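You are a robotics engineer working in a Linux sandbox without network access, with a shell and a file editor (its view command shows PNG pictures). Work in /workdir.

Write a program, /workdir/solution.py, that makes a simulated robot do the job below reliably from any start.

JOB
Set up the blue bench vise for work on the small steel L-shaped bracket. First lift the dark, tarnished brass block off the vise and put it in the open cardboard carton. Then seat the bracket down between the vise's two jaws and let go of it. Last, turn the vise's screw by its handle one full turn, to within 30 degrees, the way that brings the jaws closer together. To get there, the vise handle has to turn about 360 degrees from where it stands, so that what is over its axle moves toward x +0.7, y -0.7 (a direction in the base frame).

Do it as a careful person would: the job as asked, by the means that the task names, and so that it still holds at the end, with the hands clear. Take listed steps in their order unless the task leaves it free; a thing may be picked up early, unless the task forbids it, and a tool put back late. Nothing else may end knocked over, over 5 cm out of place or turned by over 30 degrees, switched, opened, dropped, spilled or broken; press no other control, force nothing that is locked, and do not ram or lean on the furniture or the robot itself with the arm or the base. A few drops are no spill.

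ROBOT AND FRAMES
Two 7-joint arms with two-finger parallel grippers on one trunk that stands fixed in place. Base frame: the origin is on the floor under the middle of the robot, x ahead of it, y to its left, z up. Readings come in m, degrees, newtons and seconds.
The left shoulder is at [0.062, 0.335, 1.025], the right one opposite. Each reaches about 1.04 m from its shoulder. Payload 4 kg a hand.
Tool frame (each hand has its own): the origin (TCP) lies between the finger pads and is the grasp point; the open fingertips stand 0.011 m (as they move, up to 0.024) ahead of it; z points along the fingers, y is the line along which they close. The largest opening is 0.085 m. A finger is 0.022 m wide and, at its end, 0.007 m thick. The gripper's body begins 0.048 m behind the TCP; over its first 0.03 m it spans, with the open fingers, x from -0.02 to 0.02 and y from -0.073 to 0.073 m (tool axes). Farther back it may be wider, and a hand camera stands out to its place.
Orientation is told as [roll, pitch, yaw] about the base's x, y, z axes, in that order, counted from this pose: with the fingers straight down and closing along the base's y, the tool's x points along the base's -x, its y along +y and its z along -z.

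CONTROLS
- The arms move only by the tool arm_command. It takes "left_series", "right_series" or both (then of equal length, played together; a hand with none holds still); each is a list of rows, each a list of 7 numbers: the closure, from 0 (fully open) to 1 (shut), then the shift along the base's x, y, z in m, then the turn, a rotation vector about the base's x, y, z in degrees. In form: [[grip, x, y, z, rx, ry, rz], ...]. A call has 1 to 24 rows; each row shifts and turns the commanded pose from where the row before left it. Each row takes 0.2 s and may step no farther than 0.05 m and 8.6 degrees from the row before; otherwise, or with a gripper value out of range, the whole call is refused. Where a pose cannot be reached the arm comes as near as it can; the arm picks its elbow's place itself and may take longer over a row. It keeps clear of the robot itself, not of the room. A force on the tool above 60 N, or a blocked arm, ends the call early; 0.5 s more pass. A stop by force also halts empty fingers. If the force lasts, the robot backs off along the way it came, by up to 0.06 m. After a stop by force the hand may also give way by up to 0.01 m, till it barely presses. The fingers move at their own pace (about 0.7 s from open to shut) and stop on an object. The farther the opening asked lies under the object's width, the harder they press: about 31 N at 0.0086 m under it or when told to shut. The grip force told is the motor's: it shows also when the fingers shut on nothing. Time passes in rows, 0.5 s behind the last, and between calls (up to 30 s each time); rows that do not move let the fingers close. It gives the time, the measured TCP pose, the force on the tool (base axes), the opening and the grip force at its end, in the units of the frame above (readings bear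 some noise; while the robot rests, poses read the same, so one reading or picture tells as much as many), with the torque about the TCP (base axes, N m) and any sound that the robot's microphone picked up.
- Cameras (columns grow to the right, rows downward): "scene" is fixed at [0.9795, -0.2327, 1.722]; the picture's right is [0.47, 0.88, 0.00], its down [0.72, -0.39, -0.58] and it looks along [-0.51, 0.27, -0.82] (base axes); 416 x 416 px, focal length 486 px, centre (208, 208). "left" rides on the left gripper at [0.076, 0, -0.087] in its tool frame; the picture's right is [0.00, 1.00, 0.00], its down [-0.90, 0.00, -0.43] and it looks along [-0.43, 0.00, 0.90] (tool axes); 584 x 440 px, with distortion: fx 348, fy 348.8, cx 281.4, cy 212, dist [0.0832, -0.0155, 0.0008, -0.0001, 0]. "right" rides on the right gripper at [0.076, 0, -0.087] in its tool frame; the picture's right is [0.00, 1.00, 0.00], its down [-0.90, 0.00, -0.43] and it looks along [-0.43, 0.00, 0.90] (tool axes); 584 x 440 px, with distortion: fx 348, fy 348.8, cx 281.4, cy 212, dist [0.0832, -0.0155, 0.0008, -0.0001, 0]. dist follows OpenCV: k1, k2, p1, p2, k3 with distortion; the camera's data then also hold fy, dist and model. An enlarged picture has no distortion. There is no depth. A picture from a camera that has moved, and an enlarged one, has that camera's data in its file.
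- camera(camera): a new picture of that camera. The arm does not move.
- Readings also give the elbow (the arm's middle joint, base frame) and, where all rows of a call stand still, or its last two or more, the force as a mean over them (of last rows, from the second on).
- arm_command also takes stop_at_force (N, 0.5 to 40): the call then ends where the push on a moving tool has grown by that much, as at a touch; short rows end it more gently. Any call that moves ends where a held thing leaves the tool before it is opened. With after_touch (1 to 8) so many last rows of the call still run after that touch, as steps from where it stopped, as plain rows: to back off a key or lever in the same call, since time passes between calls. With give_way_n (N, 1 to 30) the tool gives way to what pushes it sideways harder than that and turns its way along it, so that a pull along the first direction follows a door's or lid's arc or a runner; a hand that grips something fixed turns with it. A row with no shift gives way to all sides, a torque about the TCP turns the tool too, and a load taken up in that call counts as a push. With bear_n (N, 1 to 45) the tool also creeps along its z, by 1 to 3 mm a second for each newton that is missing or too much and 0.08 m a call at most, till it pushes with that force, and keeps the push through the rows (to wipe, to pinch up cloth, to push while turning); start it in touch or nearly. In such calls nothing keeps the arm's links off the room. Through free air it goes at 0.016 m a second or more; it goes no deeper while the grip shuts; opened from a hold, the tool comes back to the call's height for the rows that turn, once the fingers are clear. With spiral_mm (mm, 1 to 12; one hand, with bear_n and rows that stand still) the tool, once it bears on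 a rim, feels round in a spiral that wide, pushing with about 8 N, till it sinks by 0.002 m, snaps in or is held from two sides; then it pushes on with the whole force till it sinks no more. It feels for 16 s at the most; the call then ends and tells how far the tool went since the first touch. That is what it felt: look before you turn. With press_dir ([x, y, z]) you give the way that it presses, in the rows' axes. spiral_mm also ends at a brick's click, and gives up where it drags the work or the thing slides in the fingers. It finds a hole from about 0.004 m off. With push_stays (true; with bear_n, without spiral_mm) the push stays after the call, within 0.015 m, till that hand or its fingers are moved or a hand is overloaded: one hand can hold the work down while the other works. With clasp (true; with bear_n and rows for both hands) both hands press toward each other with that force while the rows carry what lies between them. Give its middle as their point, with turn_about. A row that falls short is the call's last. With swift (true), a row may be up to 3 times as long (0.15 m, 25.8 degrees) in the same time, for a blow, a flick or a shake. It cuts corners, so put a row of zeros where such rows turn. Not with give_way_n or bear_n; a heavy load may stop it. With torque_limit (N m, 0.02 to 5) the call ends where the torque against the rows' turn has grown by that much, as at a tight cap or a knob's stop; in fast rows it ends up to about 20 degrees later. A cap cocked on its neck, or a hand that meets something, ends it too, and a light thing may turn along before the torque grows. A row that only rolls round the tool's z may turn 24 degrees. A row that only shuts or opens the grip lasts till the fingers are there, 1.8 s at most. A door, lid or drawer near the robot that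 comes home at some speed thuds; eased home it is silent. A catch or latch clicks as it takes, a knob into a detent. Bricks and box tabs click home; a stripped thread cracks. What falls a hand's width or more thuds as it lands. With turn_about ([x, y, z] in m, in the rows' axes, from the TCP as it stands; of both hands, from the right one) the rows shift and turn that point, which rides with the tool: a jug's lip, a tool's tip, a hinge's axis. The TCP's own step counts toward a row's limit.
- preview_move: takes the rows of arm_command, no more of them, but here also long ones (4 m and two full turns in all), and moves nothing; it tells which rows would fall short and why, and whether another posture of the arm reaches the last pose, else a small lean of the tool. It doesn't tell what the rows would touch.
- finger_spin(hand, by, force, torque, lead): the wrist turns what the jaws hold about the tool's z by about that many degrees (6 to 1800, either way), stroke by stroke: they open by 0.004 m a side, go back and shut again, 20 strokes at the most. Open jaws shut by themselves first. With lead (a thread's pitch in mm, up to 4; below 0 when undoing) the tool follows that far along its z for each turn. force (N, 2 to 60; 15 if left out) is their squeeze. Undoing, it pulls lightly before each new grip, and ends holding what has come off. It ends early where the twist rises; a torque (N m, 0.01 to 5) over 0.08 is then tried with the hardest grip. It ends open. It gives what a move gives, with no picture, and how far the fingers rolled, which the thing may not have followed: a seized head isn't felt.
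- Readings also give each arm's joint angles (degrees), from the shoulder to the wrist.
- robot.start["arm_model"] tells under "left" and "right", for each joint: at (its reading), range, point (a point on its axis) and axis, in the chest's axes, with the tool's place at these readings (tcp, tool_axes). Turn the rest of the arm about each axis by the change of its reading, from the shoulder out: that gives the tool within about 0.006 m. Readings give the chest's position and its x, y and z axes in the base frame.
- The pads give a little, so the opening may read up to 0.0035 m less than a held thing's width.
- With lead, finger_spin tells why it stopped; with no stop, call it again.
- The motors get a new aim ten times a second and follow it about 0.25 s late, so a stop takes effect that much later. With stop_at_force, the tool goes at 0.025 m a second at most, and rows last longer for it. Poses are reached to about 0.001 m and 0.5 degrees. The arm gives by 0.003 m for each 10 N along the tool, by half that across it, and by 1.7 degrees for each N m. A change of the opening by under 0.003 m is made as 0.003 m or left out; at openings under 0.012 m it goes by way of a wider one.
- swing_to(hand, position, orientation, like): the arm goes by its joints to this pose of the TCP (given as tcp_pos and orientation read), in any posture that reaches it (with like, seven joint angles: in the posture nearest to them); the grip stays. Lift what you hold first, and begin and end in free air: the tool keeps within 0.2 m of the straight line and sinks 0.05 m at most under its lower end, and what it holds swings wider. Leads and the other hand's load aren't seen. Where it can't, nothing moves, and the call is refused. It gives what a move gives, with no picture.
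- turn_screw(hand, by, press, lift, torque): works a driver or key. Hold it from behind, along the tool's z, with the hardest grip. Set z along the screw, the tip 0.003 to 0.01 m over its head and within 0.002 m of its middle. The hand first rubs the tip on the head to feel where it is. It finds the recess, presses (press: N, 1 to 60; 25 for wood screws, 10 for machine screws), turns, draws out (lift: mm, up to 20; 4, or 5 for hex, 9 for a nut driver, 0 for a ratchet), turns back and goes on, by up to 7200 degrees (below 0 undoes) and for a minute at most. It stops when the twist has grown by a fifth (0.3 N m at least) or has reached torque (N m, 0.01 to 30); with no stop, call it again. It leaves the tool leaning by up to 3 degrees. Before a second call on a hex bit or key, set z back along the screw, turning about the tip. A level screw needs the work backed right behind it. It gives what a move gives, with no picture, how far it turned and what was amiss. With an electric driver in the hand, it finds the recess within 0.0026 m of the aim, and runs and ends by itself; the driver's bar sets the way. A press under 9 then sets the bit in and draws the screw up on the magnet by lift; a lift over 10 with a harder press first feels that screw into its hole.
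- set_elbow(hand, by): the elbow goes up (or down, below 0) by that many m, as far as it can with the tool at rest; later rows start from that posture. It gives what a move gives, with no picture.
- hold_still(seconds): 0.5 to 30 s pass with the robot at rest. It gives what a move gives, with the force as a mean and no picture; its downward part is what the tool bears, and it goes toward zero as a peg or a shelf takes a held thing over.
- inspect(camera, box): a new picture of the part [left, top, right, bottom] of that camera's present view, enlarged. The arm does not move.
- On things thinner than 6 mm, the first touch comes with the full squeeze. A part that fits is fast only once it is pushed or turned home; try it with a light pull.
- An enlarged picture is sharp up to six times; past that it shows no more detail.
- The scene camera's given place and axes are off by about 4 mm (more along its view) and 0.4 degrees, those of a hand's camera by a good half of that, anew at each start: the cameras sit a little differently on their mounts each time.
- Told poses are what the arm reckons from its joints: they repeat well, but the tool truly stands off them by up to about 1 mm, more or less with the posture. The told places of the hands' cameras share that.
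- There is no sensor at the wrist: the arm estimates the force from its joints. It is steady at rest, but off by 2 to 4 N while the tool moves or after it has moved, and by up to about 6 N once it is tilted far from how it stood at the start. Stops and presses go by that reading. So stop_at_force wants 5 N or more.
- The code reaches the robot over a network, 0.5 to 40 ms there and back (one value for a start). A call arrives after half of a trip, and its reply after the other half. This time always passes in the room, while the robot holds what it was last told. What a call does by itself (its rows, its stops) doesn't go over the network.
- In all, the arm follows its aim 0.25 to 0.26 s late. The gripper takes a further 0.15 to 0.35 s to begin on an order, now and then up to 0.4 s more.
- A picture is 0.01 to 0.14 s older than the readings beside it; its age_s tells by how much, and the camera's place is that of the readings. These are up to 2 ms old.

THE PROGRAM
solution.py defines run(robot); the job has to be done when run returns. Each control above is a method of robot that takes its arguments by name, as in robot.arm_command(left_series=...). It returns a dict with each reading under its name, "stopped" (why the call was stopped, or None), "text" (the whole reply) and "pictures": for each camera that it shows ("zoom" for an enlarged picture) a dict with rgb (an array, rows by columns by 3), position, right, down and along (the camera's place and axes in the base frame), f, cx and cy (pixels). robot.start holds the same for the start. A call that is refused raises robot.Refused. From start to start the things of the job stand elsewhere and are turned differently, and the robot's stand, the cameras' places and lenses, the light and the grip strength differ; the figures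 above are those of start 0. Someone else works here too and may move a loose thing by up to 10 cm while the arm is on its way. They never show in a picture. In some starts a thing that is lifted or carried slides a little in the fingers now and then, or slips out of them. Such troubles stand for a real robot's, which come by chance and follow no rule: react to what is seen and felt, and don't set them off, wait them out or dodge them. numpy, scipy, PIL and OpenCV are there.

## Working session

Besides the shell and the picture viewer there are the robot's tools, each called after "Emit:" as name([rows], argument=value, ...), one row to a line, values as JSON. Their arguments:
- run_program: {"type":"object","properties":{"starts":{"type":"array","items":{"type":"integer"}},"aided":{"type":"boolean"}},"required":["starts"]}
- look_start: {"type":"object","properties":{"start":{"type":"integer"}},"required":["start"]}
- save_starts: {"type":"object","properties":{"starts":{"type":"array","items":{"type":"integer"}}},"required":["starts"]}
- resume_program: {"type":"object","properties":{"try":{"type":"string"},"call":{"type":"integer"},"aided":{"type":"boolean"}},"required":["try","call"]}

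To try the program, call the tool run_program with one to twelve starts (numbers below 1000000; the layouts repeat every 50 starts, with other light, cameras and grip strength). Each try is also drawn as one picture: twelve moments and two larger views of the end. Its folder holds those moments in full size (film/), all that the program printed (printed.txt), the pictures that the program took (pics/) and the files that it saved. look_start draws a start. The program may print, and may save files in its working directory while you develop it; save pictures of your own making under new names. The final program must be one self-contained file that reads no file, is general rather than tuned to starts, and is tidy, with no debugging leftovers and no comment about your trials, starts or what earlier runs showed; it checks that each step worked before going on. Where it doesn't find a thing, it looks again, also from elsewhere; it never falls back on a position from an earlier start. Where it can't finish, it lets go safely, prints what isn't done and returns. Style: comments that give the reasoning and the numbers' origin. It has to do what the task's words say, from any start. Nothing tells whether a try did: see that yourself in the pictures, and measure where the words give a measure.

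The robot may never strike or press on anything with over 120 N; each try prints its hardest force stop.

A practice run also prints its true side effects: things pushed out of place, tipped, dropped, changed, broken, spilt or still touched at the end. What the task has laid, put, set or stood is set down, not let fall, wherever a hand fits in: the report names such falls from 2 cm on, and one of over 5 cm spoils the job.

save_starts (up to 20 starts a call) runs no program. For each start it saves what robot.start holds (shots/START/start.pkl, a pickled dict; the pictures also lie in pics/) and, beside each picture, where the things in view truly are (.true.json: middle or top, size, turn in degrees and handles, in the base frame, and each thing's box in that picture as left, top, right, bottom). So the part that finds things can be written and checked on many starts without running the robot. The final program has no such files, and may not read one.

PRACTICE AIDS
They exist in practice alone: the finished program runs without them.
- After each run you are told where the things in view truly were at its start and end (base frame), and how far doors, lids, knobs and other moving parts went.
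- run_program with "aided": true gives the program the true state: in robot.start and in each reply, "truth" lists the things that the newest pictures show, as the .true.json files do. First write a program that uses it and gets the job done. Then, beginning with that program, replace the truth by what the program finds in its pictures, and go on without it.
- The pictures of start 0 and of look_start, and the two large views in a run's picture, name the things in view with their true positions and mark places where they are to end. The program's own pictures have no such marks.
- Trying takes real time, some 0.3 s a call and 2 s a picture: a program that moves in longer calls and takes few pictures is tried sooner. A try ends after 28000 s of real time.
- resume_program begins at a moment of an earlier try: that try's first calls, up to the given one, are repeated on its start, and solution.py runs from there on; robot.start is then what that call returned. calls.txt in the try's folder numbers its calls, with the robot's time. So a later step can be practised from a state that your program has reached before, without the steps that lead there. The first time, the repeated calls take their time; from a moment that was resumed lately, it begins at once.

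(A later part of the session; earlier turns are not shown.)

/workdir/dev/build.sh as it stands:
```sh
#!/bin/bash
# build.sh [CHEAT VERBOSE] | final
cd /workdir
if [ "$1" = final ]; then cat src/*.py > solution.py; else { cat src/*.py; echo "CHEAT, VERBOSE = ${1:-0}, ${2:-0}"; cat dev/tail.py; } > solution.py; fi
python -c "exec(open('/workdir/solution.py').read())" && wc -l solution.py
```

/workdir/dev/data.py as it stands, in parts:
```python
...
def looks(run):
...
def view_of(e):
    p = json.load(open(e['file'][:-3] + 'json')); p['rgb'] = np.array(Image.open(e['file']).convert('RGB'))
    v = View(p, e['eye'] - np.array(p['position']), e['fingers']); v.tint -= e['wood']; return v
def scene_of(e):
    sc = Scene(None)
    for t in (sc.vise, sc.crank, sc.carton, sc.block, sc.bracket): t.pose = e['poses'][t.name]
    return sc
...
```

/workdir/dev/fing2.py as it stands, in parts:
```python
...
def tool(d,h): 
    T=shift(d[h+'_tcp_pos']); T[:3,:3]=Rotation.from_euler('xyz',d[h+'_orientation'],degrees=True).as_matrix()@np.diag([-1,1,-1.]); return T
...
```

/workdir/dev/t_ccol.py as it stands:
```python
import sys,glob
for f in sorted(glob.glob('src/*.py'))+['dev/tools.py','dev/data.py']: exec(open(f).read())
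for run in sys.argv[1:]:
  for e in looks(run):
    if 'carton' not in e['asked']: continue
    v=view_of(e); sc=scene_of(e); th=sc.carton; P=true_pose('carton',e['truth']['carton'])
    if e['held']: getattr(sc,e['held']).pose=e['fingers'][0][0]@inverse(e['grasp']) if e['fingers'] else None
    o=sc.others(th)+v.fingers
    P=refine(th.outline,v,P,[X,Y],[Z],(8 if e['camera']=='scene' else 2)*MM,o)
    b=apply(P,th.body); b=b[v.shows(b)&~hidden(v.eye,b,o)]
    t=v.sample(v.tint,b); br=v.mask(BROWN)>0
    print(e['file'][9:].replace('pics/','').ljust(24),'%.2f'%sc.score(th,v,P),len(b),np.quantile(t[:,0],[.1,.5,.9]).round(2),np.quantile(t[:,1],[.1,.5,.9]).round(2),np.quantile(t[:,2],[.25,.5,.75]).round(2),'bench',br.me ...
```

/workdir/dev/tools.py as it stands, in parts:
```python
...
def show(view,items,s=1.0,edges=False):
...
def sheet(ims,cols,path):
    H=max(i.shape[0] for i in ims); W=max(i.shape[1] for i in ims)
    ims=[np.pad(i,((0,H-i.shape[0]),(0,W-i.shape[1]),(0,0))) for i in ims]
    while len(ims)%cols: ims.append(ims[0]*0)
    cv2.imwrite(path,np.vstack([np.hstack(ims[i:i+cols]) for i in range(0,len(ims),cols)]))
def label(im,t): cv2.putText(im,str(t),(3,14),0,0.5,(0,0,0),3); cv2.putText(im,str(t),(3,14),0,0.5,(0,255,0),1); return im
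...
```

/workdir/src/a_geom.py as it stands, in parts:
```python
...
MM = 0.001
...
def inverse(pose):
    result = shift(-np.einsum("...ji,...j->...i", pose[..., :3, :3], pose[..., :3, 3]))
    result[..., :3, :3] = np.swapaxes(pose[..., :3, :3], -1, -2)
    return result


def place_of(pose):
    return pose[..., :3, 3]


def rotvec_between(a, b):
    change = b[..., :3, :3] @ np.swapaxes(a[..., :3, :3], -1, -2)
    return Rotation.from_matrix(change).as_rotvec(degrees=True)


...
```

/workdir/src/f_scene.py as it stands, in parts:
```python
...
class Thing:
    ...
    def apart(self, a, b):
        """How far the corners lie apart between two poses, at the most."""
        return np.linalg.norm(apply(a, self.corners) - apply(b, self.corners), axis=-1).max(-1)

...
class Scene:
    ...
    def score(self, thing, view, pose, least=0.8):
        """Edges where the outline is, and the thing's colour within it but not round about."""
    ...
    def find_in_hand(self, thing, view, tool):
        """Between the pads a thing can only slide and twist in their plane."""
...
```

View /workdir/runs/008_start1/pics/014_scene.png

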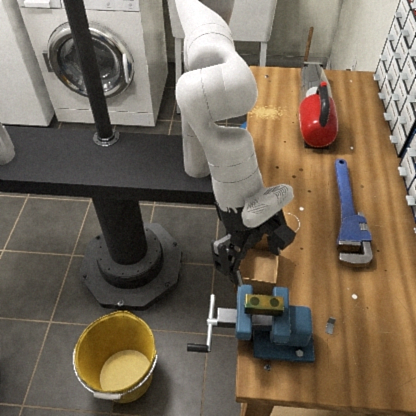

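```bash
cd /workdir; export OMP_NUM_THREADS=1; sed -i 's/^    t=v.sample/    if not len(b): continue\n    t=v.sample/' dev/t_ccol.py; python dev/t_ccol.py runs/008_start{1,14,22,4,30,16} 2>&1 | cut -c1-110 | tail -32
```

```text
start1/014_scene.png     0.21 129 [-0.59 -0.17  0.01] [-0.14 -0.05 -0.01] [-1.01 -0.67 -0.34] bench 0.25 [0.7 
start1/017_zoom.png      0.24 125 [-0.61 -0.23 -0.02] [-0.15 -0.05  0.  ] [-1.13 -0.89 -0.6 ] bench 0.35 [0.7 
start1/021_left.png      0.76 135 [-0.11 -0.04  0.1 ] [-0.06 -0.03  0.01] [-0.74 -0.23 -0.  ] bench 0.38 [0.58
start1/041_left.png      0.64 85 [-0.16 -0.09  0.03] [-0.08 -0.03  0.  ] [-0.63 -0.22 -0.06] bench 0.44 [0.6  
start14/014_scene.png    0.52 129 [-0.52 -0.1   0.07] [-0.13 -0.02  0.01] [-0.58 -0.16  0.19] bench 0.21 [0.7 
start14/015_zoom.png     0.58 129 [-0.55 -0.04  0.04] [-0.13 -0.02  0.02] [-0.56 -0.32  0.16] bench 0.47 [0.7 
start14/019_right.png    0.75 135 [-0.08  0.02  0.12] [-0.05 -0.02  0.01] [-0.83 -0.49 -0.19] bench 0.45 [0.67
start14/040_right.png    0.64 102 [-0.11  0.01  0.08] [-0.06 -0.02  0.01] [-0.87 -0.62 -0.25] bench 0.55 [0.69
start22/016_scene.png    0.47 135 [-0.68 -0.08  0.13] [-0.17 -0.04 -0.01] [-0.41  0.    0.15] bench 0.15 [0.66
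start22/017_zoom.png     0.50 135 [-0.68 -0.08  0.08] [-0.17 -0.04 -0.  ] [-0.38 -0.05  0.15] bench 0.54 [0.66
start22/021_right.png    0.72 135 [-0.08 -0.    0.09] [-0.05 -0.03  0.01] [-0.93 -0.65 -0.35] bench 0.55 [0.67
start22/042_right.png    0.53 59 [-0.13 -0.01  0.08] [-0.07 -0.03  0.01] [-1.01 -0.74 -0.49] bench 0.63 [0.69 
start22/051_right.png    0.41 40 [-0.13 -0.    0.11] [-0.06 -0.02  0.01] [-1.01 -0.65 -0.16] bench 0.63 [0.69 
start4/016_scene.png     0.65 135 [-0.01  0.07  0.19] [-0.03 -0.    0.03] [-0.66 -0.43 -0.3 ] bench 0.26 [0.64
start4/017_zoom.png      0.68 135 [-0.03  0.06  0.12] [-0.04 -0.01  0.01] [-0.56 -0.36 -0.29] bench 0.64 [0.64
start4/025_left.png      0.80 135 [-0.07  0.    0.06] [-0.06 -0.03 -0.  ] [-0.73 -0.49 -0.23] bench 0.51 [0.68
start4/051_right.png     0.58 73 [-0.12 -0.    0.1 ] [-0.05 -0.01  0.  ] [-0.83 -0.5  -0.29] bench 0.34 [0.66 
start4/060_right.png     0.54 72 [-0.09  0.01  0.11] [-0.05 -0.01  0.02] [-0.84 -0.47 -0.3 ] bench 0.33 [0.66 
start4/070_right.png     0.56 72 [-0.13 -0.01  0.13] [-0.05 -0.02  0.01] [-0.76 -0.57 -0.15] bench 0.34 [0.66 
start30/014_scene.png    0.62 135 [-0.14 -0.03  0.04] [-0.08 -0.02 -0.  ] [-0.52 -0.33 -0.03] bench 0.19 [0.68
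start30/015_zoom.png     0.57 135 [-0.13 -0.03  0.02] [-0.08 -0.03 -0.01] [-0.41 -0.28 -0.01] bench 0.66 [0.68
start30/019_left.png     0.83 135 [-0.11  0.    0.14] [-0.04 -0.03  0.01] [-0.73 -0.31  0.  ] bench 0.45 [0.67
start30/042_left.png     0.50 126 [-0.17 -0.02  0.06] [-0.1  -0.02  0.01] [-0.74 -0.49 -0.1 ] bench 0.46 [0.67
start16/016_scene.png    0.57 135 [-0.23 -0.05  0.15] [-0.07 -0.03  0.06] [-0.43 -0.03  0.08] bench 0.13 [0.65
start16/017_zoom.png     0.74 135 [-0.21 -0.06  0.09] [-0.08 -0.03 -0.01] [-0.32 -0.03  0.09] bench 0.64 [0.65
start16/021_right.png    0.78 135 [-0.05  0.01  0.06] [-0.06 -0.03 -0.  ] [-0.84 -0.55 -0.36] bench 0.53 [0.61
start16/045_right.png    0.64 86 [-0.08  0.01  0.12] [-0.06 -0.03  0.02] [-0.81 -0.52 -0.32] bench 0.56 [0.61 
```

```bash
cd /workdir; export OMP_NUM_THREADS=1; R="runs/007_start0 runs/008_start1 runs/008_start14 runs/008_start22 runs/008_start4 runs/008_start30 runs/008_start16"; (T=0.6 python dev/t_search.py block asked $R > /tmp/a.txt) & T=0.72 N=150 python dev/t_search.py bracket asked $R; wait; cat /tmp/a.txt; python - <<'EOF'
import cv2,numpy as np
a=cv2.imread('/workdir/dev/m_bracket.png');b=cv2.imread('/workdir/dev/m_block.png')
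cv2.imwrite('/workdir/dev/m.png',cv2.resize(np.vstack([a,b]),None,fx=.8,fy=.8,interpolation=cv2.INTER_AREA))
EOF
```

```text
007_start0/020_scene       vis 1.0 d 96 good 0.41 (10.3   7) near 0.00 bad 0.42 2.6s !!
007_start0/054_right       vis 1.0 d 27 good 0.60 ( 2.3   0) near 0.63 bad 0.00 0.9s !!
008_start1/053_scene       vis 1.0 d 97 good 0.00            near 0.45 bad 0.53 2.5s !!
008_start1/067_left        vis 1.0 d 19 good 0.52 ( 2.0   0) near 0.56 bad 0.26 0.7s !!
008_start14/051_scene      vis 1.0 d 86 good 0.00            near 0.00 bad 0.54 2.5s !!
008_start14/055_zoom       vis 1.0 d 86 good 0.43 ( 9.2   0) near 0.34 bad 0.18 0.4s !!
008_start14/059_right      vis 1.0 d 27 good 0.80 ( 1.9   2) near 0.72 bad 0.47 1.0s !!
008_start14/060_zoom       vis 1.0 d 27 good 0.95 ( 1.7   0) near 0.76 bad 0.32 0.6s !!
008_start22/062_scene      vis 1.0 d109 good 0.47 ( 5.8   1) near 0.06 bad 0.48 2.9s !!
008_start22/063_zoom       vis 0.0 d109 good 0.00            near 0.00 bad 0.51 1.4s !!
008_start22/111_right      vis 1.0 d 20 good 0.64 ( 2.0   1) near 0.67 bad 0.46 1.6s !!
008_start22/138_zoom       vis 1.0 d 20 good 0.86 ( 3.6   1) near 0.74 bad 0.71 0.8s !!
008_start4/081_scene       vis 1.0 d 84 good 0.46 ( 8.8   2) near 0.49 bad 0.55 2.7s !!
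008_start4/082_zoom        vis 0.0 d 84 good 0.00            near 0.00 bad 0.50 1.1s !!
008_start4/096_zoom        vis 1.0 d 26 good 0.96 ( 1.0   0) near 0.72 bad 0.77 0.6s !!
008_start4/106_zoom        vis 1.0 d 19 good 0.96 ( 1.8   0) near 0.77 bad 0.52 0.6s !!
008_start4/131_zoom        vis 1.0 d 20 good 0.92 ( 1.3   0) near 0.73 bad 0.51 0.5s !!
008_start30/052_scene      vis 0.0 d140 good 0.00            near 0.00 bad 0.65 2.4s !!
008_start30/053_zoom       vis 0.0 d140 good 0.00            near 0.00 bad 0.61 0.6s !!
008_start30/062_left       vis 1.0 d 36 good 0.44 ( 1.5   1) near 0.00 bad 0.51 2.0s !!
008_start30/065_zoom       vis 0.0 d 37 good 0.00            near 0.00 bad 0.54 0.6s !!
008_start30/071_zoom       vis 1.0 d 19 good 0.97 ( 1.6   1) near 0.75 bad 0.11 0.5s !!
008_start30/105_left       vis 1.0 d 20 good 0.00            near 0.27 bad 0.54 1.4s !!
008_start30/106_zoom       vis 1.0 d 20 good 0.87 ( 1.3   0) near 0.71 bad 0.74 0.7s !!
008_start16/056_scene      vis 1.0 d 86 good 0.29 ( 5.8   6) near 0.00 bad 0.58 2.5s !!
scene full n 7 good q0/10/50 [0.   0.   0.35] near q90/100 [0.47 0.49] bad q90/100 [0.61 0.65]
scene zoom n 13 good q0/10/50 [0.43 0.52 0.78] near q90/100 [0.47 0.58] bad q90/100 [0.58 0.61]
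hand full n 47 good q0/10/50 [0.   0.6  0.72] near q90/100 [0.66 0.72] bad q90/100 [0.53 0.58]
hand zoom n 50 good q0/10/50 [0.68 0.85 0.94] near q90/100 [0.72 0.77] bad q90/100 [0.53 0.77]
007_start0/031_right       vis 1.0 d 20 good 0.90 ( 2.2   1) near 0.65 bad 0.47 0.3s !!
008_start1/022_scene       vis 1.0 d 84 good 0.47 (14.1   0) near 0.28 bad 0.36 0.3s !!
008_start1/027_zoom        vis 1.0 d 27 good 0.93 ( 2.5   0) near 0.77 bad 0.45 0.3s !!
008_start1/051_left        vis 1.0 d 22 good 0.83 ( 4.2   1) near 0.00 bad 0.68 0.4s !!
008_start1/052_zoom        vis 1.0 d 22 good 0.93 ( 4.5   0) near 0.00 bad 0.70 0.3s !!
008_start14/050_zoom       vis 1.0 d 23 good 0.92 ( 1.7   0) near 0.00 bad 0.65 0.4s !!
008_start4/080_zoom        vis 1.0 d 22 good 0.97 ( 4.7   0) near 0.00 bad 0.68 0.3s !!
008_start30/020_scene      vis 1.0 d126 good 0.45 (17.7   1) near 0.10 bad 0.17 0.3s !!
008_start30/025_left       vis 1.0 d 27 good 0.76 ( 1.6   0) near 0.00 bad 0.62 0.3s !!
008_start30/026_zoom       vis 1.0 d 27 good 0.94 ( 1.6   0) near 0.65 bad 0.69 0.3s !!
008_start30/051_left       vis 1.0 d 20 good 0.42 ( 1.6   0) near 0.00 bad 0.24 0.3s !!
scene full n 7 good q0/10/50 [0.45 0.46 0.59] near q90/100 [0.37 0.38] bad q90/100 [0.29 0.36]
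scene zoom n 9 good q0/10/50 [0.56 0.66 0.84] near q90/100 [0.42 0.42] bad q90/100 [0.3  0.38]
hand full n 21 good q0/10/50 [0.42 0.66 0.82] near q90/100 [0.33 0.65] bad q90/100 [0.59 0.68]
hand zoom n 11 good q0/10/50 [0.8  0.88 0.92] near q90/100 [0.65 0.77] bad q90/100 [0.69 0.7 ]
```

View /workdir/dev/m.png

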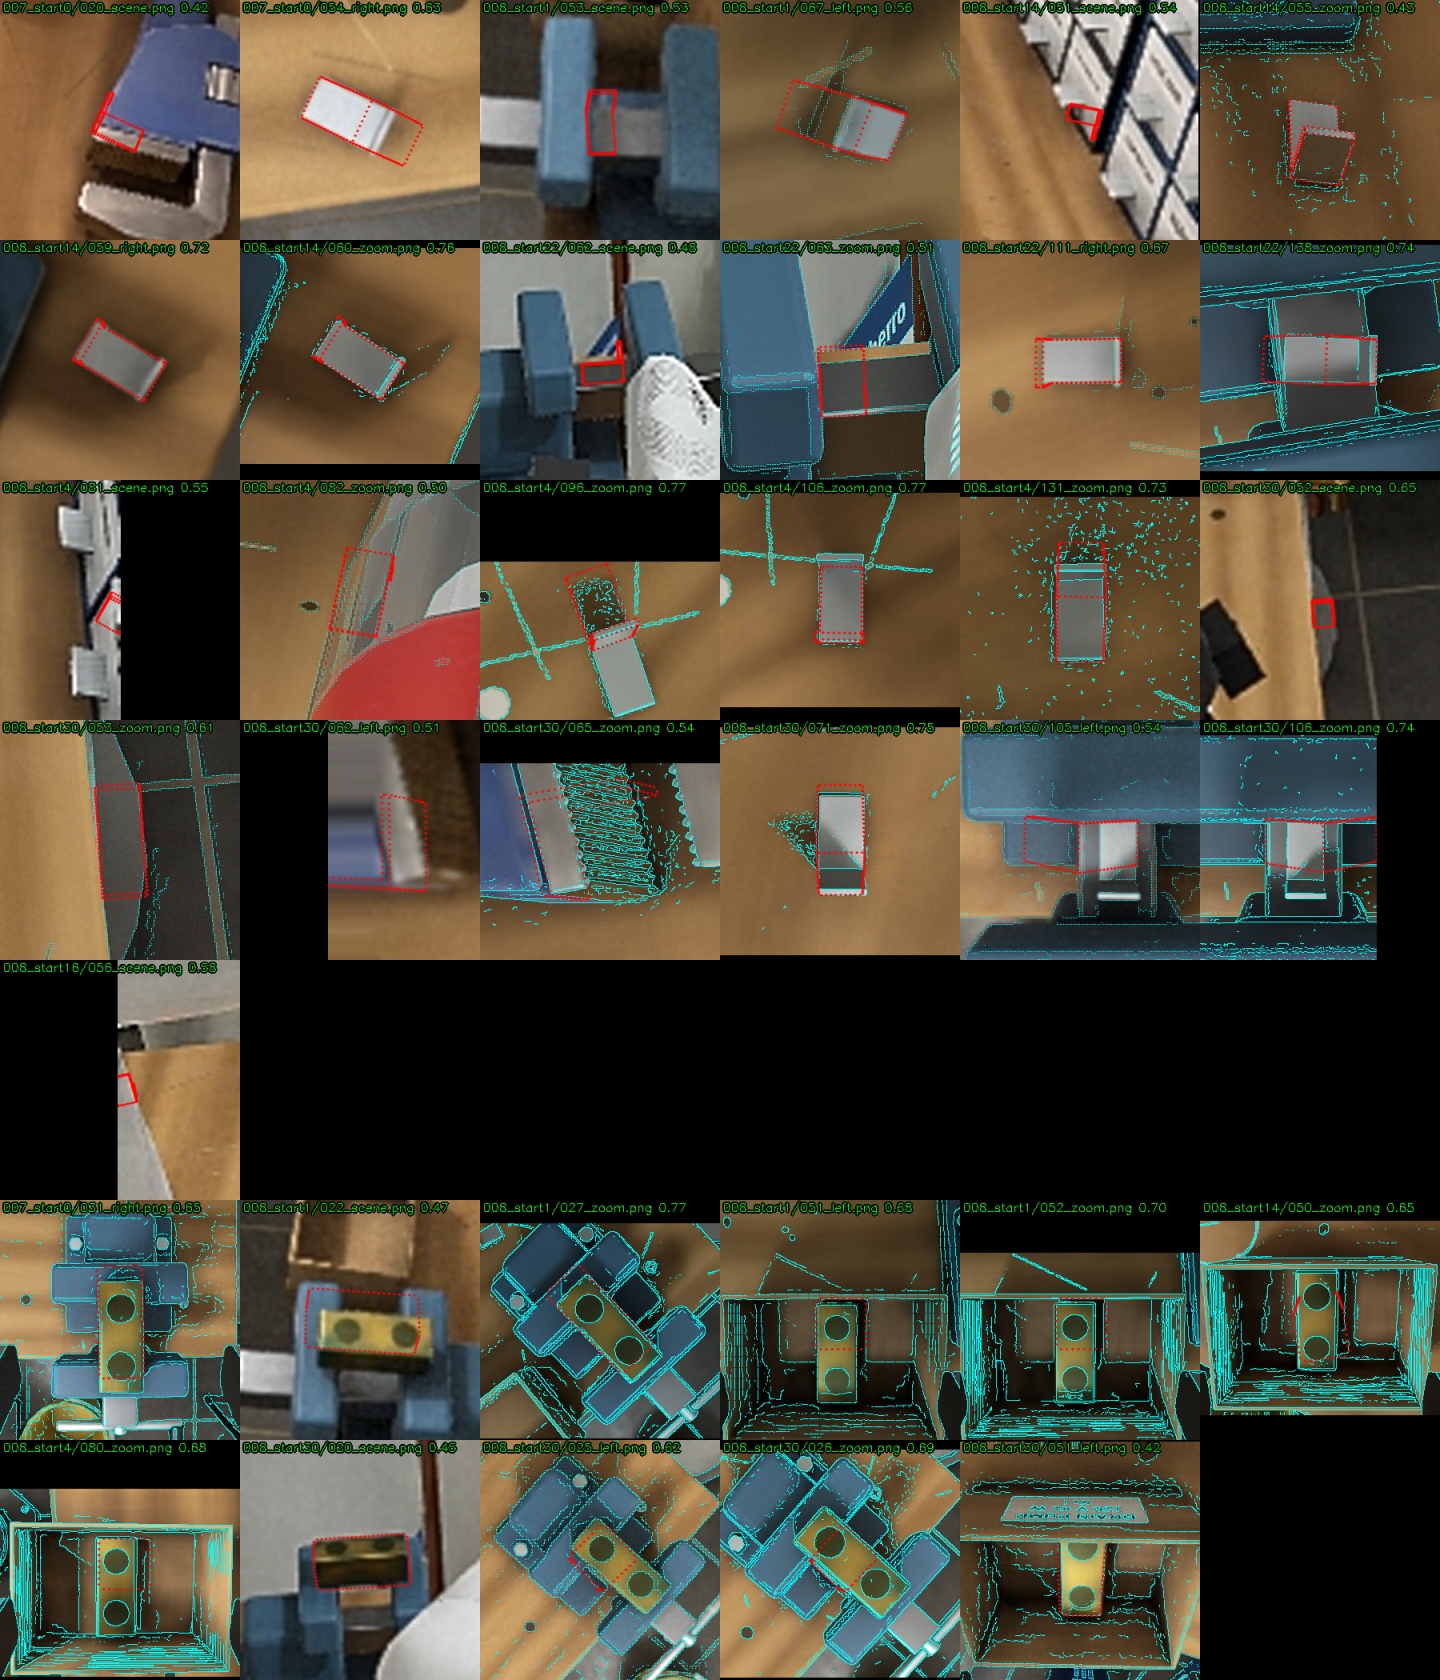

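```bash
cd /workdir; export OMP_NUM_THREADS=1; cat > dev/t_hand.py <<'EOF'
import sys,glob
for f in sorted(glob.glob('src/*.py'))+['dev/tools.py','dev/data.py']: exec(open(f).read())
np.set_printoptions(precision=1)
ims=[]
for run in sys.argv[1:]:
  for e in looks(run):
    if e['held'] and 'hand' in e['asked']:
        v=view_of(e); sc=scene_of(e); th=getattr(sc,e['held']); tool=e['fingers'][0][0]; th.pose=p0=tool@inverse(e['grasp']); t0=time.time()
        class A: load=Load(th,None,e['grasp']); pose=lambda s,c: tool
        sc.arms=A(); sc.look=lambda c: v; v.cover=v.cover[:1]
        s0=sc.score(th,v,p0,.3); sc.find_in_hand('x'); t=e['truth'][th.name]
        print(e['file'][5:].replace('pics/',''),th.name,'%.2f %.2f'%(s0,sc.score(th,v,th.pose,.3)),(inverse(tool)@th.pose-inverse(tool)@p0)[:3,3]/MM,(rotvec_between(p0,th.pose)@tool[:3,:3])[1].round(),'err',(place_of(p0)-t['centre'])/MM,(place_of(th.pose)-t['centre'])/MM,'%.1fs'%(time.time()-t0))
        if th.name=='bracket' or os.environ.get('ALL'): ims.append(label(show(v,[(th.outline,th.pose,v.cover)],2,False)[380:760,400:720].copy(),e['file'][5:].replace('pics/','')))
sheet(ims[:15],5,'dev/m.png')
EOF
python dev/t_hand.py runs/008_start{1,14,22,4,30,16}
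```

```text
008_start1/041_left.png block 0.47 0.60 [-0.   0.   1.5] -6.0 err [-0.4 -0.2 -0.3] [-0.3  0.2 -1.7] 0.1s
008_start1/084_left.png bracket 0.37 0.42 [ 4.5  0.  -1.5] -12.0 err [0.1 0.7 0.8] [0.1 4.6 3.4] 0.1s
008_start14/040_right.png block 0.39 0.56 [-1.5  0.   7.5] -0.0 err [0.8 0.4 7.7] [0.7 0.3 0. ] 0.1s
008_start22/042_right.png block 0.74 0.74 [0. 0. 0.] -0.0 err [ 0.6  1.6 -0.7] [ 0.6  1.6 -0.7] 0.1s
008_start22/051_right.png block 0.88 0.88 [0. 0. 0.] 0.0 err [ 0.6  1.7 -4.1] [ 0.6  1.7 -4.1] 0.1s
008_start22/092_left.png bracket 0.39 0.39 [0. 0. 0.] -0.0 err [-1.1 -0.8 -1.1] [-1.1 -0.8 -1.1] 0.1s
008_start22/121_right.png bracket 0.20 0.20 [0. 0. 0.] -0.0 err [ 1.8  1.2 -2. ] [ 1.8  1.2 -2. ] 0.1s
008_start22/129_right.png bracket 0.41 0.47 [-1.5 -0.   0. ] 12.0 err [-1.9  0.3 -0.7] [-2.8 -0.6 -1.5] 0.1s
008_start4/051_right.png block 0.71 0.84 [ 0.  -0.   1.5] -0.0 err [ 0.8 -1.4 -0.8] [ 0.5 -0.9 -2.2] 0.1s
008_start4/060_right.png block 0.89 0.89 [0. 0. 0.] -0.0 err [ 1.1 -1.5 -3.4] [ 1.1 -1.5 -3.4] 0.1s
008_start4/070_right.png block 0.84 0.84 [0. 0. 0.] 0.0 err [ 0.  -1.1 -1.8] [ 0.  -1.1 -1.8] 0.1s
008_start4/141_left.png bracket 0.47 0.47 [0. 0. 0.] 0.0 err [ 0.3 -1.   0.2] [ 0.3 -1.   0.2] 0.1s
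008_start4/168_right.png bracket 0.37 0.37 [0. 0. 0.] -0.0 err [-1.4 -0.8 -0.2] [-1.4 -0.8 -0.2] 0.2s
008_start30/042_left.png block 0.63 0.74 [-1.5  0.   3. ] 0.0 err [-0.1  1.6  1.4] [ 0.7 -0.6 -0.9] 0.1s
008_start30/097_left.png bracket 0.37 0.36 [ 0.   0.  -1.5] 6.0 err [ 0.3 -1.3  1.1] [ 0.3 -1.9  2.5] 0.2s
008_start16/045_right.png block 0.54 0.54 [0. 0. 0.] -0.0 err [ 0.5  0.7 -0.9] [ 0.5  0.7 -0.9] 0.1s
008_start16/084_left.png bracket 0.40 0.45 [0. 0. 0.] -6.0 err [0.2 0.  1.2] [0.2 0.  1.2] 0.1s
008_start16/092_left.png bracket 0.49 0.49 [0. 0. 0.] -0.0 err [-3.  -2.2 -8.8] [-3.  -2.2 -8.8] 0.1s
008_start16/100_left.png bracket 0.50 0.50 [0. 0. 0.] -0.0 err [-3.2 -1.1 -8. ] [-3.2 -1.1 -8. ] 0.1s
008_start16/108_left.png bracket 0.45 0.45 [0. 0. 0.] 0.0 err [-2.8 -1.9 -9.8] [-2.8 -1.9 -9.8] 0.1s
008_start16/116_left.png bracket 0.54 0.54 [0. 0. 0.] 0.0 err [-3.5 -1.  -9. ] [-3.5 -1.  -9. ] 0.1s
008_start16/124_left.png bracket 0.54 0.54 [0. 0. 0.] -0.0 err [-3.  -1.2 -9.1] [-3.  -1.2 -9.1] 0.1s
008_start16/132_left.png bracket 0.53 0.53 [0. 0. 0.] -0.0 err [-3.8 -1.  -9.7] [-3.8 -1.  -9.7] 0.1s
008_start16/140_left.png bracket 0.43 0.43 [0. 0. 0.] 0.0 err [-3.4 -1.8 -9.5] [-3.4 -1.8 -9.5] 0.1s
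008_start16/147_left.png bracket 0.54 0.59 [-0.   0.  -1.5] 0.0 err [-3.  -1.  -9.3] [-3.3 -1.1 -7.8] 0.1s
008_start16/155_left.png bracket 0.53 0.53 [0. 0. 0.] 0.0 err [-3.1 -1.6 -9.1] [-3.1 -1.6 -9.1] 0.1s
```

View /workdir/dev/m.png

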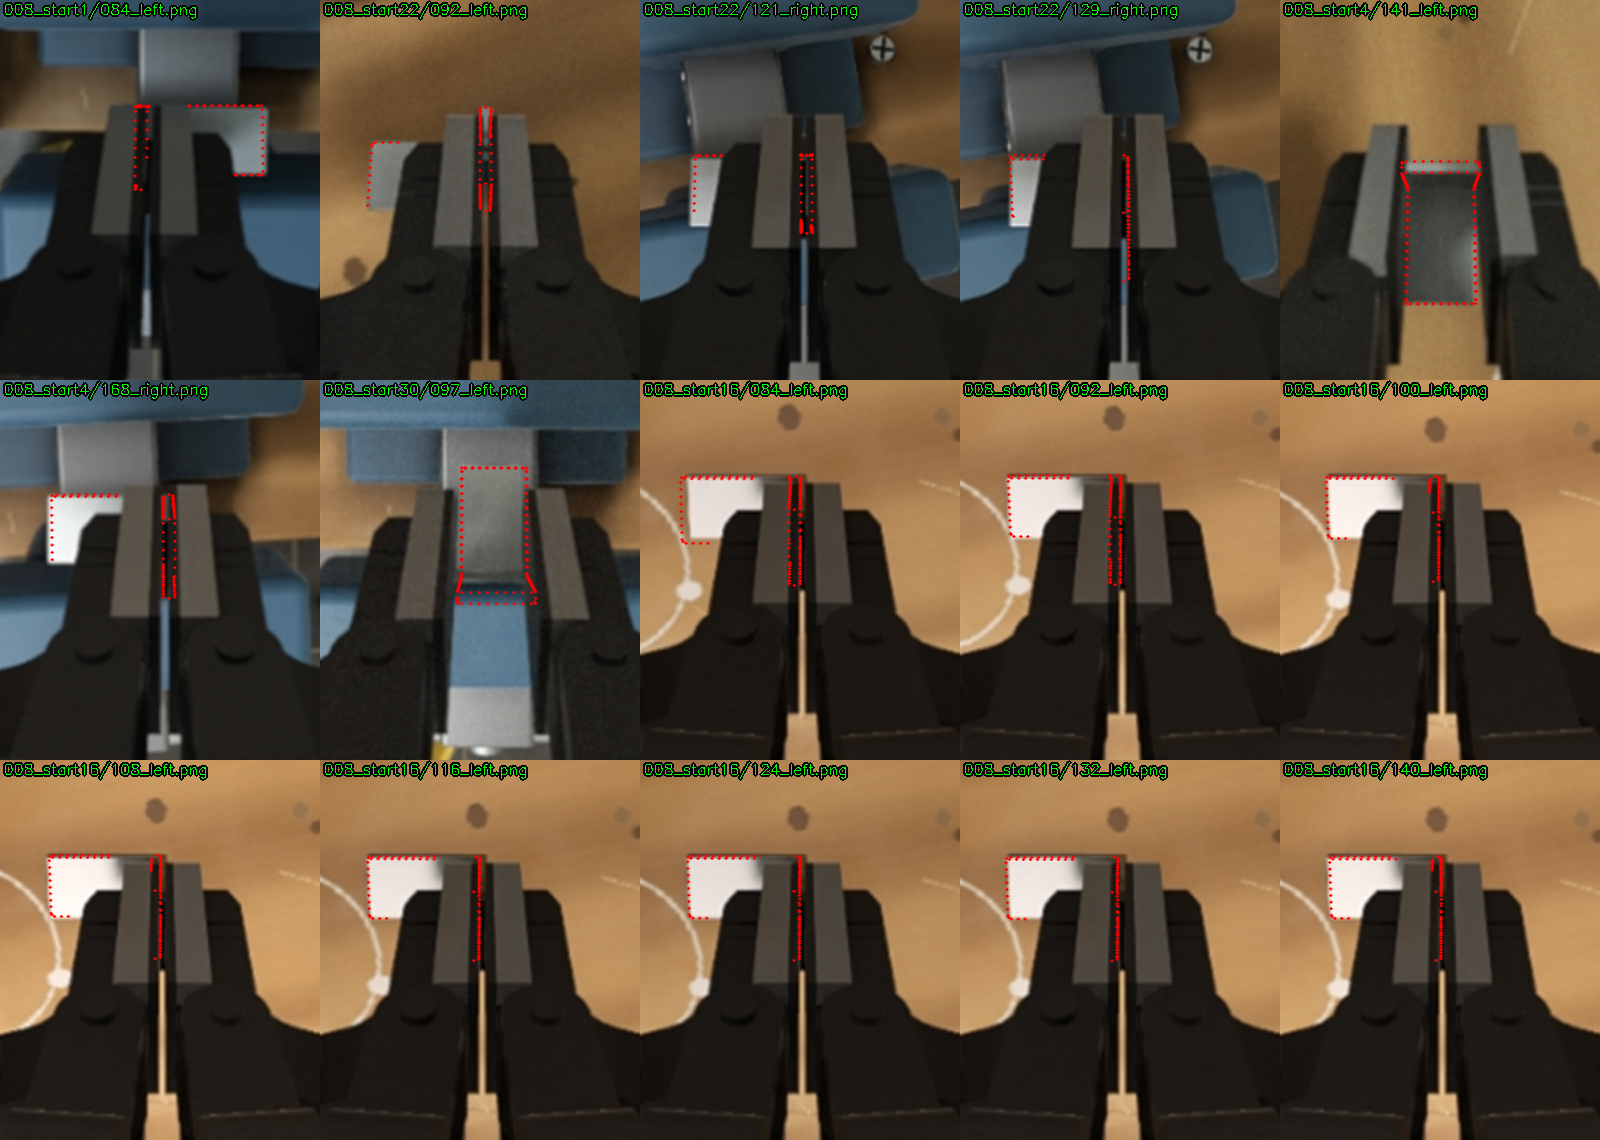

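```bash
cd /workdir; export OMP_NUM_THREADS=1; python - <<'EOF'
def sub(f,a,b):
    s=open(f).read(); assert s.count(a)==1,(f,a,s.count(a)); open(f,'w').write(s.replace(a,b))
f='src/f_scene.py'
sub(f,'''        that plane and judges distance poorly, so a shift must earn 0.015 of score for each mm."""''','''        that plane and judges distance poorly, so a shift must be borne out by a clearly better
        score: by 0.12, and 0.01 more for each mm."""''')
sub(f,"np.argmax(scores - 15 * np.linalg.norm(slides, axis=1))","np.argmax(scores - 10 * np.linalg.norm(slides, axis=1))")
sub(f,'''                  - 15 * thing.apart(pose, thing.pose) for pose in guesses]
''','''                  - 10 * thing.apart(pose, thing.pose) for pose in guesses]
        scores[0] += 0.12
''')
EOF
python dev/t_hand.py runs/008_start{1,14,22,4,30} | cut -c1-130; dev/build.sh
```

```text
008_start1/041_left.png block 0.47 0.60 [-0.   0.   1.5] -6.0 err [-0.4 -0.2 -0.3] [-0.3  0.2 -1.7] 0.1s
008_start1/084_left.png bracket 0.37 0.42 [ 4.5  0.  -1.5] -12.0 err [0.1 0.7 0.8] [0.1 4.6 3.4] 0.1s
008_start14/040_right.png block 0.39 0.56 [-1.5  0.   7.5] -0.0 err [0.8 0.4 7.7] [0.7 0.3 0. ] 0.1s
008_start22/042_right.png block 0.74 0.74 [0. 0. 0.] -0.0 err [ 0.6  1.6 -0.7] [ 0.6  1.6 -0.7] 0.1s
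008_start22/051_right.png block 0.88 0.88 [0. 0. 0.] 0.0 err [ 0.6  1.7 -4.1] [ 0.6  1.7 -4.1] 0.1s
008_start22/092_left.png bracket 0.39 0.39 [0. 0. 0.] -0.0 err [-1.1 -0.8 -1.1] [-1.1 -0.8 -1.1] 0.1s
008_start22/121_right.png bracket 0.20 0.20 [0. 0. 0.] -0.0 err [ 1.8  1.2 -2. ] [ 1.8  1.2 -2. ] 0.1s
008_start22/129_right.png bracket 0.41 0.47 [-1.5 -0.   0. ] 12.0 err [-1.9  0.3 -0.7] [-2.8 -0.6 -1.5] 0.1s
008_start4/051_right.png block 0.71 0.84 [ 0.  -0.   1.5] -0.0 err [ 0.8 -1.4 -0.8] [ 0.5 -0.9 -2.2] 0.1s
008_start4/060_right.png block 0.89 0.89 [0. 0. 0.] -0.0 err [ 1.1 -1.5 -3.4] [ 1.1 -1.5 -3.4] 0.1s
008_start4/070_right.png block 0.84 0.84 [0. 0. 0.] 0.0 err [ 0.  -1.1 -1.8] [ 0.  -1.1 -1.8] 0.1s
008_start4/141_left.png bracket 0.47 0.47 [0. 0. 0.] 0.0 err [ 0.3 -1.   0.2] [ 0.3 -1.   0.2] 0.1s
008_start4/168_right.png bracket 0.37 0.37 [0. 0. 0.] -0.0 err [-1.4 -0.8 -0.2] [-1.4 -0.8 -0.2] 0.1s
008_start30/042_left.png block 0.63 0.63 [0. 0. 0.] 0.0 err [-0.1  1.6  1.4] [-0.1  1.6  1.4] 0.1s
008_start30/097_left.png bracket 0.37 0.37 [0. 0. 0.] -0.0 err [ 0.3 -1.3  1.1] [ 0.3 -1.3  1.1] 0.2s
1512 solution.py
```

Emit:
run_program(starts=[14,16,1,22], aided=true)

```text
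start 14: the program ran to its end; ended at 797 s after 257 calls; force stops 0; side effects: none; picture: runs/009_start14/film.png
truly, at the start (base frame, m): tarnished brass manifold middle [0.665, -0.47, 1.014], turned 0.0 degrees; empty pump carton middle [0.708, -0.28, 0.925], turned -62.0 degrees; corner brace middle [0.755, -0.557, 0.902], turned 170.0 degrees; vise jaws top [0.665, -0.47, 0.961], turned -90.0 degrees; vise handle middle [0.569, -0.486, 0.923], turned to 0.0 degrees (shut 0.0, open 2880.0); vise jaw middle [0.631, -0.47, 0.963], slid to 0.0 (shut 0.0, open 0.04)
truly, at the end (base frame, m): tarnished brass manifold middle [0.707, -0.279, 0.908], turned 29.0 degrees; empty pump carton middle [0.708, -0.28, 0.925], turned -61.0 degrees; corner brace middle [0.755, -0.557, 0.902], turned 170.0 degrees; vise jaws top [0.665, -0.47, 0.961], turned -90.0 degrees; vise handle middle [0.569, -0.486, 0.923], turned to 0.0 degrees (shut 0.0, open 2880.0)
truly, parts that move: vise handle turns from 0 (shut) to 2880 (open) degrees: 0 at the start, 0 to 0 on the way, 0 at the end; vise jaw slides from 0 (shut) to 40 (open) mm: 0 at the start, 0 to 0 on the way, 0 at the end; pipe plug drawer slides from 0 (shut) to 110 (open) mm: -0 at the start, -0 to -0 on the way, -0 at the end; aerator drawer slides from 0 (shut) to 110 (open) mm: 0 at the start, 0 to 0 on the way, 0 at the end; ferrule drawer slides from 0 (shut) to 110 (open) mm: 0 at the start, 0 to 0 on the way, 0 at the end; hose barb drawer slides from 0 (shut) to 110 (open) mm: -0 at the start, -0 to -0 on the way, -0 at the end; hose washer drawer slides from 0 (shut) to 110 (open) mm: 0 at the start, 0 to 0 on the way, 0 at the end; copper cap drawer slides from 0 (shut)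 to 110 (open) mm: -0 at the start, -0 to -0 on the way, -0 at the end
WRONG bracket right #74 398 mm 80 deg
  !!WRONG bracket right #78 393 mm 90 deg
Trying again: the bracket lies otherwise than it seemed.
  !!WRONG bracket right #80 395 mm 5 deg
  !!WRONG bracket right #84 394 mm 8 deg
Trying again: the hand met something on its way to the bracket.
  !!WRONG bracket right #91 395 mm 8 deg
  !!WRONG bracket right #95 396 mm 10 deg
Trying again: the hand met something on its way to the bracket.
  !!WRONG bracket right #102 396 mm 10 deg
  !!WRONG bracket right #106 394 mm 11 deg
Trying again: the hand met something on its way to the bracket.
  !!WRONG bracket right #113 395 mm 12 deg
  !!WRONG bracket right #117 396 mm 12 deg
Trying again: the hand met something on its way to the bracket.
  !!WRONG bracket right #124 396 mm 12 deg
  !!WRONG bracket right #128 395 mm 11 deg
Trying again: the hand met something on its way to the bracket.
  !!WRONG bracket right #135 395 mm 8 deg
  !!MISSED bracket right #143
Trying again: the bracket is not where it was.
  !!MISSED bracket right #148
  !!WRONG bracket right #153 396 mm 13 deg
  !!WRONG bracket right #157 396 mm 8 deg
Trying again: the hand met something on its way to the bracket.
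  !!WRONG bracket right #164 397 mm 11 deg
  !!MISSED bracket right #172
Trying again: the bracket is not where it was.
  !!MISSED bracket right #177
  !!WRONG bracket right #182 395 mm 11 deg
  !!MISSED bracket right #190
Trying again: the bracket is not where it was.
  !!MISSED bracket right #195
  !!WRONG bracket right #200 396 mm 12 deg
  !!MISSED bracket right #208
Trying again: the bracket is not where it was.
  !!MISSED bracket right #213
  !!WRONG bracket right #218 396 mm 91 deg
  !!WRONG bracket right #222 394 mm 90 deg
Trying again: the bracket lies otherwise than it seemed.
  !!WRONG bracket right #224 394 mm 91 deg
  !!WRONG bracket right #228 394 mm 90 deg
Trying again: the hand met something on its way to the bracket.
  !!WRONG bracket right #235 394 mm 91 deg
  !!WRONG bracket right #239 396 mm 91 deg
Trying again: the hand met something on its way to the bracket.
  !!WRONG bracket right #246 394 mm 91 deg
  !!MISSED bracket right #254
Trying again: the bracket is not where it was.
Stopped: the bracket could not be put in its place. Not done: seat the bracket in the vise; turn the screw.
[ WARN:0@2690.956] global loadsave.cpp:1063 imwrite_ Unsupported depth image for selected encoder is fallbacked to CV_8U.
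END real 2691s cpu 518s calls 257 pictures 127 robot 796.7s elbow 1.21 force 4

start 16: the program ran to its end; ended at 375 s after 246 calls; force stops 0; side effects: none; picture: runs/009_start16/film.png
truly, at the start (base frame, m): tarnished brass manifold middle [0.803, -0.074, 1.014], turned 45.0 degrees; empty pump carton middle [0.528, 0.25, 0.925], turned -134.0 degrees; corner brace middle [0.482, 0.308, 0.902], turned 114.0 degrees; vise jaws top [0.803, -0.074, 0.961], turned -45.0 degrees; vise handle middle [0.746, -0.153, 0.923], turned to 0.0 degrees (shut 0.0, open 2880.0); hand vacuum power button middle [0.449, 0.506, 1.042], slid to -0.0 (shut 0.0, open 0.002)
truly, at the end (base frame, m): tarnished brass manifold middle [0.52, 0.244, 0.908], turned 47.0 degrees; empty pump carton middle [0.528, 0.251, 0.925], turned -134.0 degrees; corner brace middle [0.712, 0.156, 0.902], turned -147.0 degrees; vise jaws top [0.803, -0.074, 0.961], turned -45.0 degrees; vise handle middle [0.746, -0.153, 0.923], turned to 0.0 degrees (shut 0.0, open 2880.0)
truly, parts that move: vise handle turns from 0 (shut) to 2880 (open) degrees: 0 at the start, 0 to 0 on the way, 0 at the end; hand vacuum power button slides from 0 (shut) to 2 (open) mm: -0 at the start, -0 to -0 on the way, -0 at the end; vise jaw slides from 0 (shut) to 40 (open) mm: 0 at the start, 0 to 0 on the way, 0 at the end; rack wheel drawer slides from 0 (shut) to 110 (open) mm: 0 at the start, 0 to 0 on the way, 0 at the end
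Trying again: the arm did not get where it was sent.
Trying again: the arm did not get where it was sent.
Trying again: the arm did not get where it was sent.
Trying again: the arm did not get where it was sent.
Trying again: the arm did not get where it was sent.
Trying again: the arm did not get where it was sent.
Trying again: the arm did not get where it was sent.
Trying again: the arm did not get where it was sent.
Trying again: the arm did not get where it was sent.
Trying again: the arm did not get where it was sent.
Trying again: the arm did not get where it was sent.
Trying again: the arm did not get where it was sent.
Trying again: the arm did not get where it was sent.
Trying again: the arm did not get where it was sent.
Trying again: the arm did not get where it was sent.
Stopped: the bracket could not be put in its place. Not done: seat the bracket in the vise; turn the screw.
[ WARN:0@1258.227] global loadsave.cpp:1063 imwrite_ Unsupported depth image for selected encoder is fallbacked to CV_8U.
END real 1258s cpu 194s calls 246 pictures 54 robot 375.3s elbow 1.25 force 6

start 1: the program ran to its end; ended at 174 s after 92 calls; force stops 0; side effects: none; picture: runs/009_start1/film.png
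truly, at the start (base frame, m): tarnished brass manifold middle [0.67, 0.515, 1.014], turned 90.0 degrees; empty pump carton middle [0.525, 0.509, 0.925], turned 174.0 degrees; corner brace middle [0.648, 0.663, 0.902], turned 75.0 degrees; vise jaws top [0.67, 0.515, 0.961], turned 0.0 degrees; vise handle middle [0.686, 0.419, 0.923], turned to 0.0 degrees (shut 0.0, open 2880.0); vise jaw middle [0.67, 0.481, 0.963], slid to 0.0 (shut 0.0, open 0.04); pipe wrench middle [0.33, 0.735, 0.905], turned 0.0 degrees
truly, at the end (base frame, m): tarnished brass manifold middle [0.528, 0.51, 0.908], turned 84.0 degrees; empty pump carton middle [0.525, 0.509, 0.925], turned 174.0 degrees; corner brace middle [0.671, 0.514, 0.973], turned 82.0 degrees; vise jaws top [0.67, 0.515, 0.961], turned 0.0 degrees; vise handle middle [0.686, 0.419, 0.924], turned to 357.1 degrees (shut 0.0, open 2880.0); pipe wrench middle [0.33, 0.735, 0.905], turned 0.0 degrees; hand vacuum middle [-0.071, 0.675, 0.966], turned 0.0 degrees
truly, parts that move: vise handle turns from 0 (shut) to 2880 (open) degrees: 0 at the start, 0 to 357.1 on the way, 357.1 at the end; vise jaw slides from 0 (shut) to 40 (open) mm: 0 at the start, 0 to 5 on the way, 5 at the end; hand vacuum power button slides from 0 (shut) to 2 (open) mm: -0 at the start, -0 to -0 on the way, -0 at the end
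Done: the block is in the carton, the bracket in the vise, and the screw turned.
[ WARN:0@534.432] global loadsave.cpp:1063 imwrite_ Unsupported depth image for selected encoder is fallbacked to CV_8U.
END real 534s cpu 42s calls 92 pictures 29 robot 173.8s elbow 1.22 force 20

start 22: the program ran to its end; ended at 332 s after 150 calls; force stops 0; side effects: none; picture: runs/009_start22/film.png
truly, at the start (base frame, m): tarnished brass manifold middle [0.873, -0.145, 1.014], turned 45.0 degrees; empty pump carton middle [0.643, 0.14, 0.925], turned 129.0 degrees; corner brace middle [0.935, 0.059, 0.902], turned 179.0 degrees; vise jaws top [0.873, -0.145, 0.961], turned -45.0 degrees; vise handle middle [0.817, -0.224, 0.923], turned to 0.0 degrees (shut 0.0, open 2880.0)
truly, at the end (base frame, m): tarnished brass manifold middle [0.638, 0.146, 0.908], turned 39.0 degrees; empty pump carton middle [0.643, 0.14, 0.925], turned 129.0 degrees; corner brace middle [0.872, -0.143, 0.973], turned -143.0 degrees; vise jaws top [0.873, -0.145, 0.961], turned -45.0 degrees; vise handle middle [0.817, -0.224, 0.925], turned to 352.0 degrees (shut 0.0, open 2880.0)
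truly, parts that move: vise handle turns from 0 (shut) to 2880 (open) degrees: 0 at the start, 0 to 352 on the way, 352 at the end; vise jaw slides from 0 (shut) to 40 (open) mm: 0 at the start, 0 to 4.9 on the way, 4.9 at the end; tine cap drawer slides from 0 (shut) to 110 (open) mm: 0 at the start, 0 to 0 on the way, 0 at the end; rack wheel drawer slides from 0 (shut) to 110 (open) mm: 0 at the start, 0 to 0 on the way, 0 at the end; aerator drawer slides from 0 (shut) to 110 (open) mm: 0 at the start, 0 to 0 on the way, 0 at the end; water heater dial turns from 0 (shut) to 240 (open) degrees: 120 at the start, 120 to 120 on the way, 120 at the end
  !!MISSED carton right #26
  !!MISSED carton left #37
Trying again: the block did not touch down where it should.
Done: the block is in the carton, the bracket in the vise, and the screw turned.
[ WARN:0@1074.262] global loadsave.cpp:1063 imwrite_ Unsupported depth image for selected encoder is fallbacked to CV_8U.
END real 1074s cpu 87s calls 150 pictures 43 robot 332.2s elbow 1.19 force 19
```

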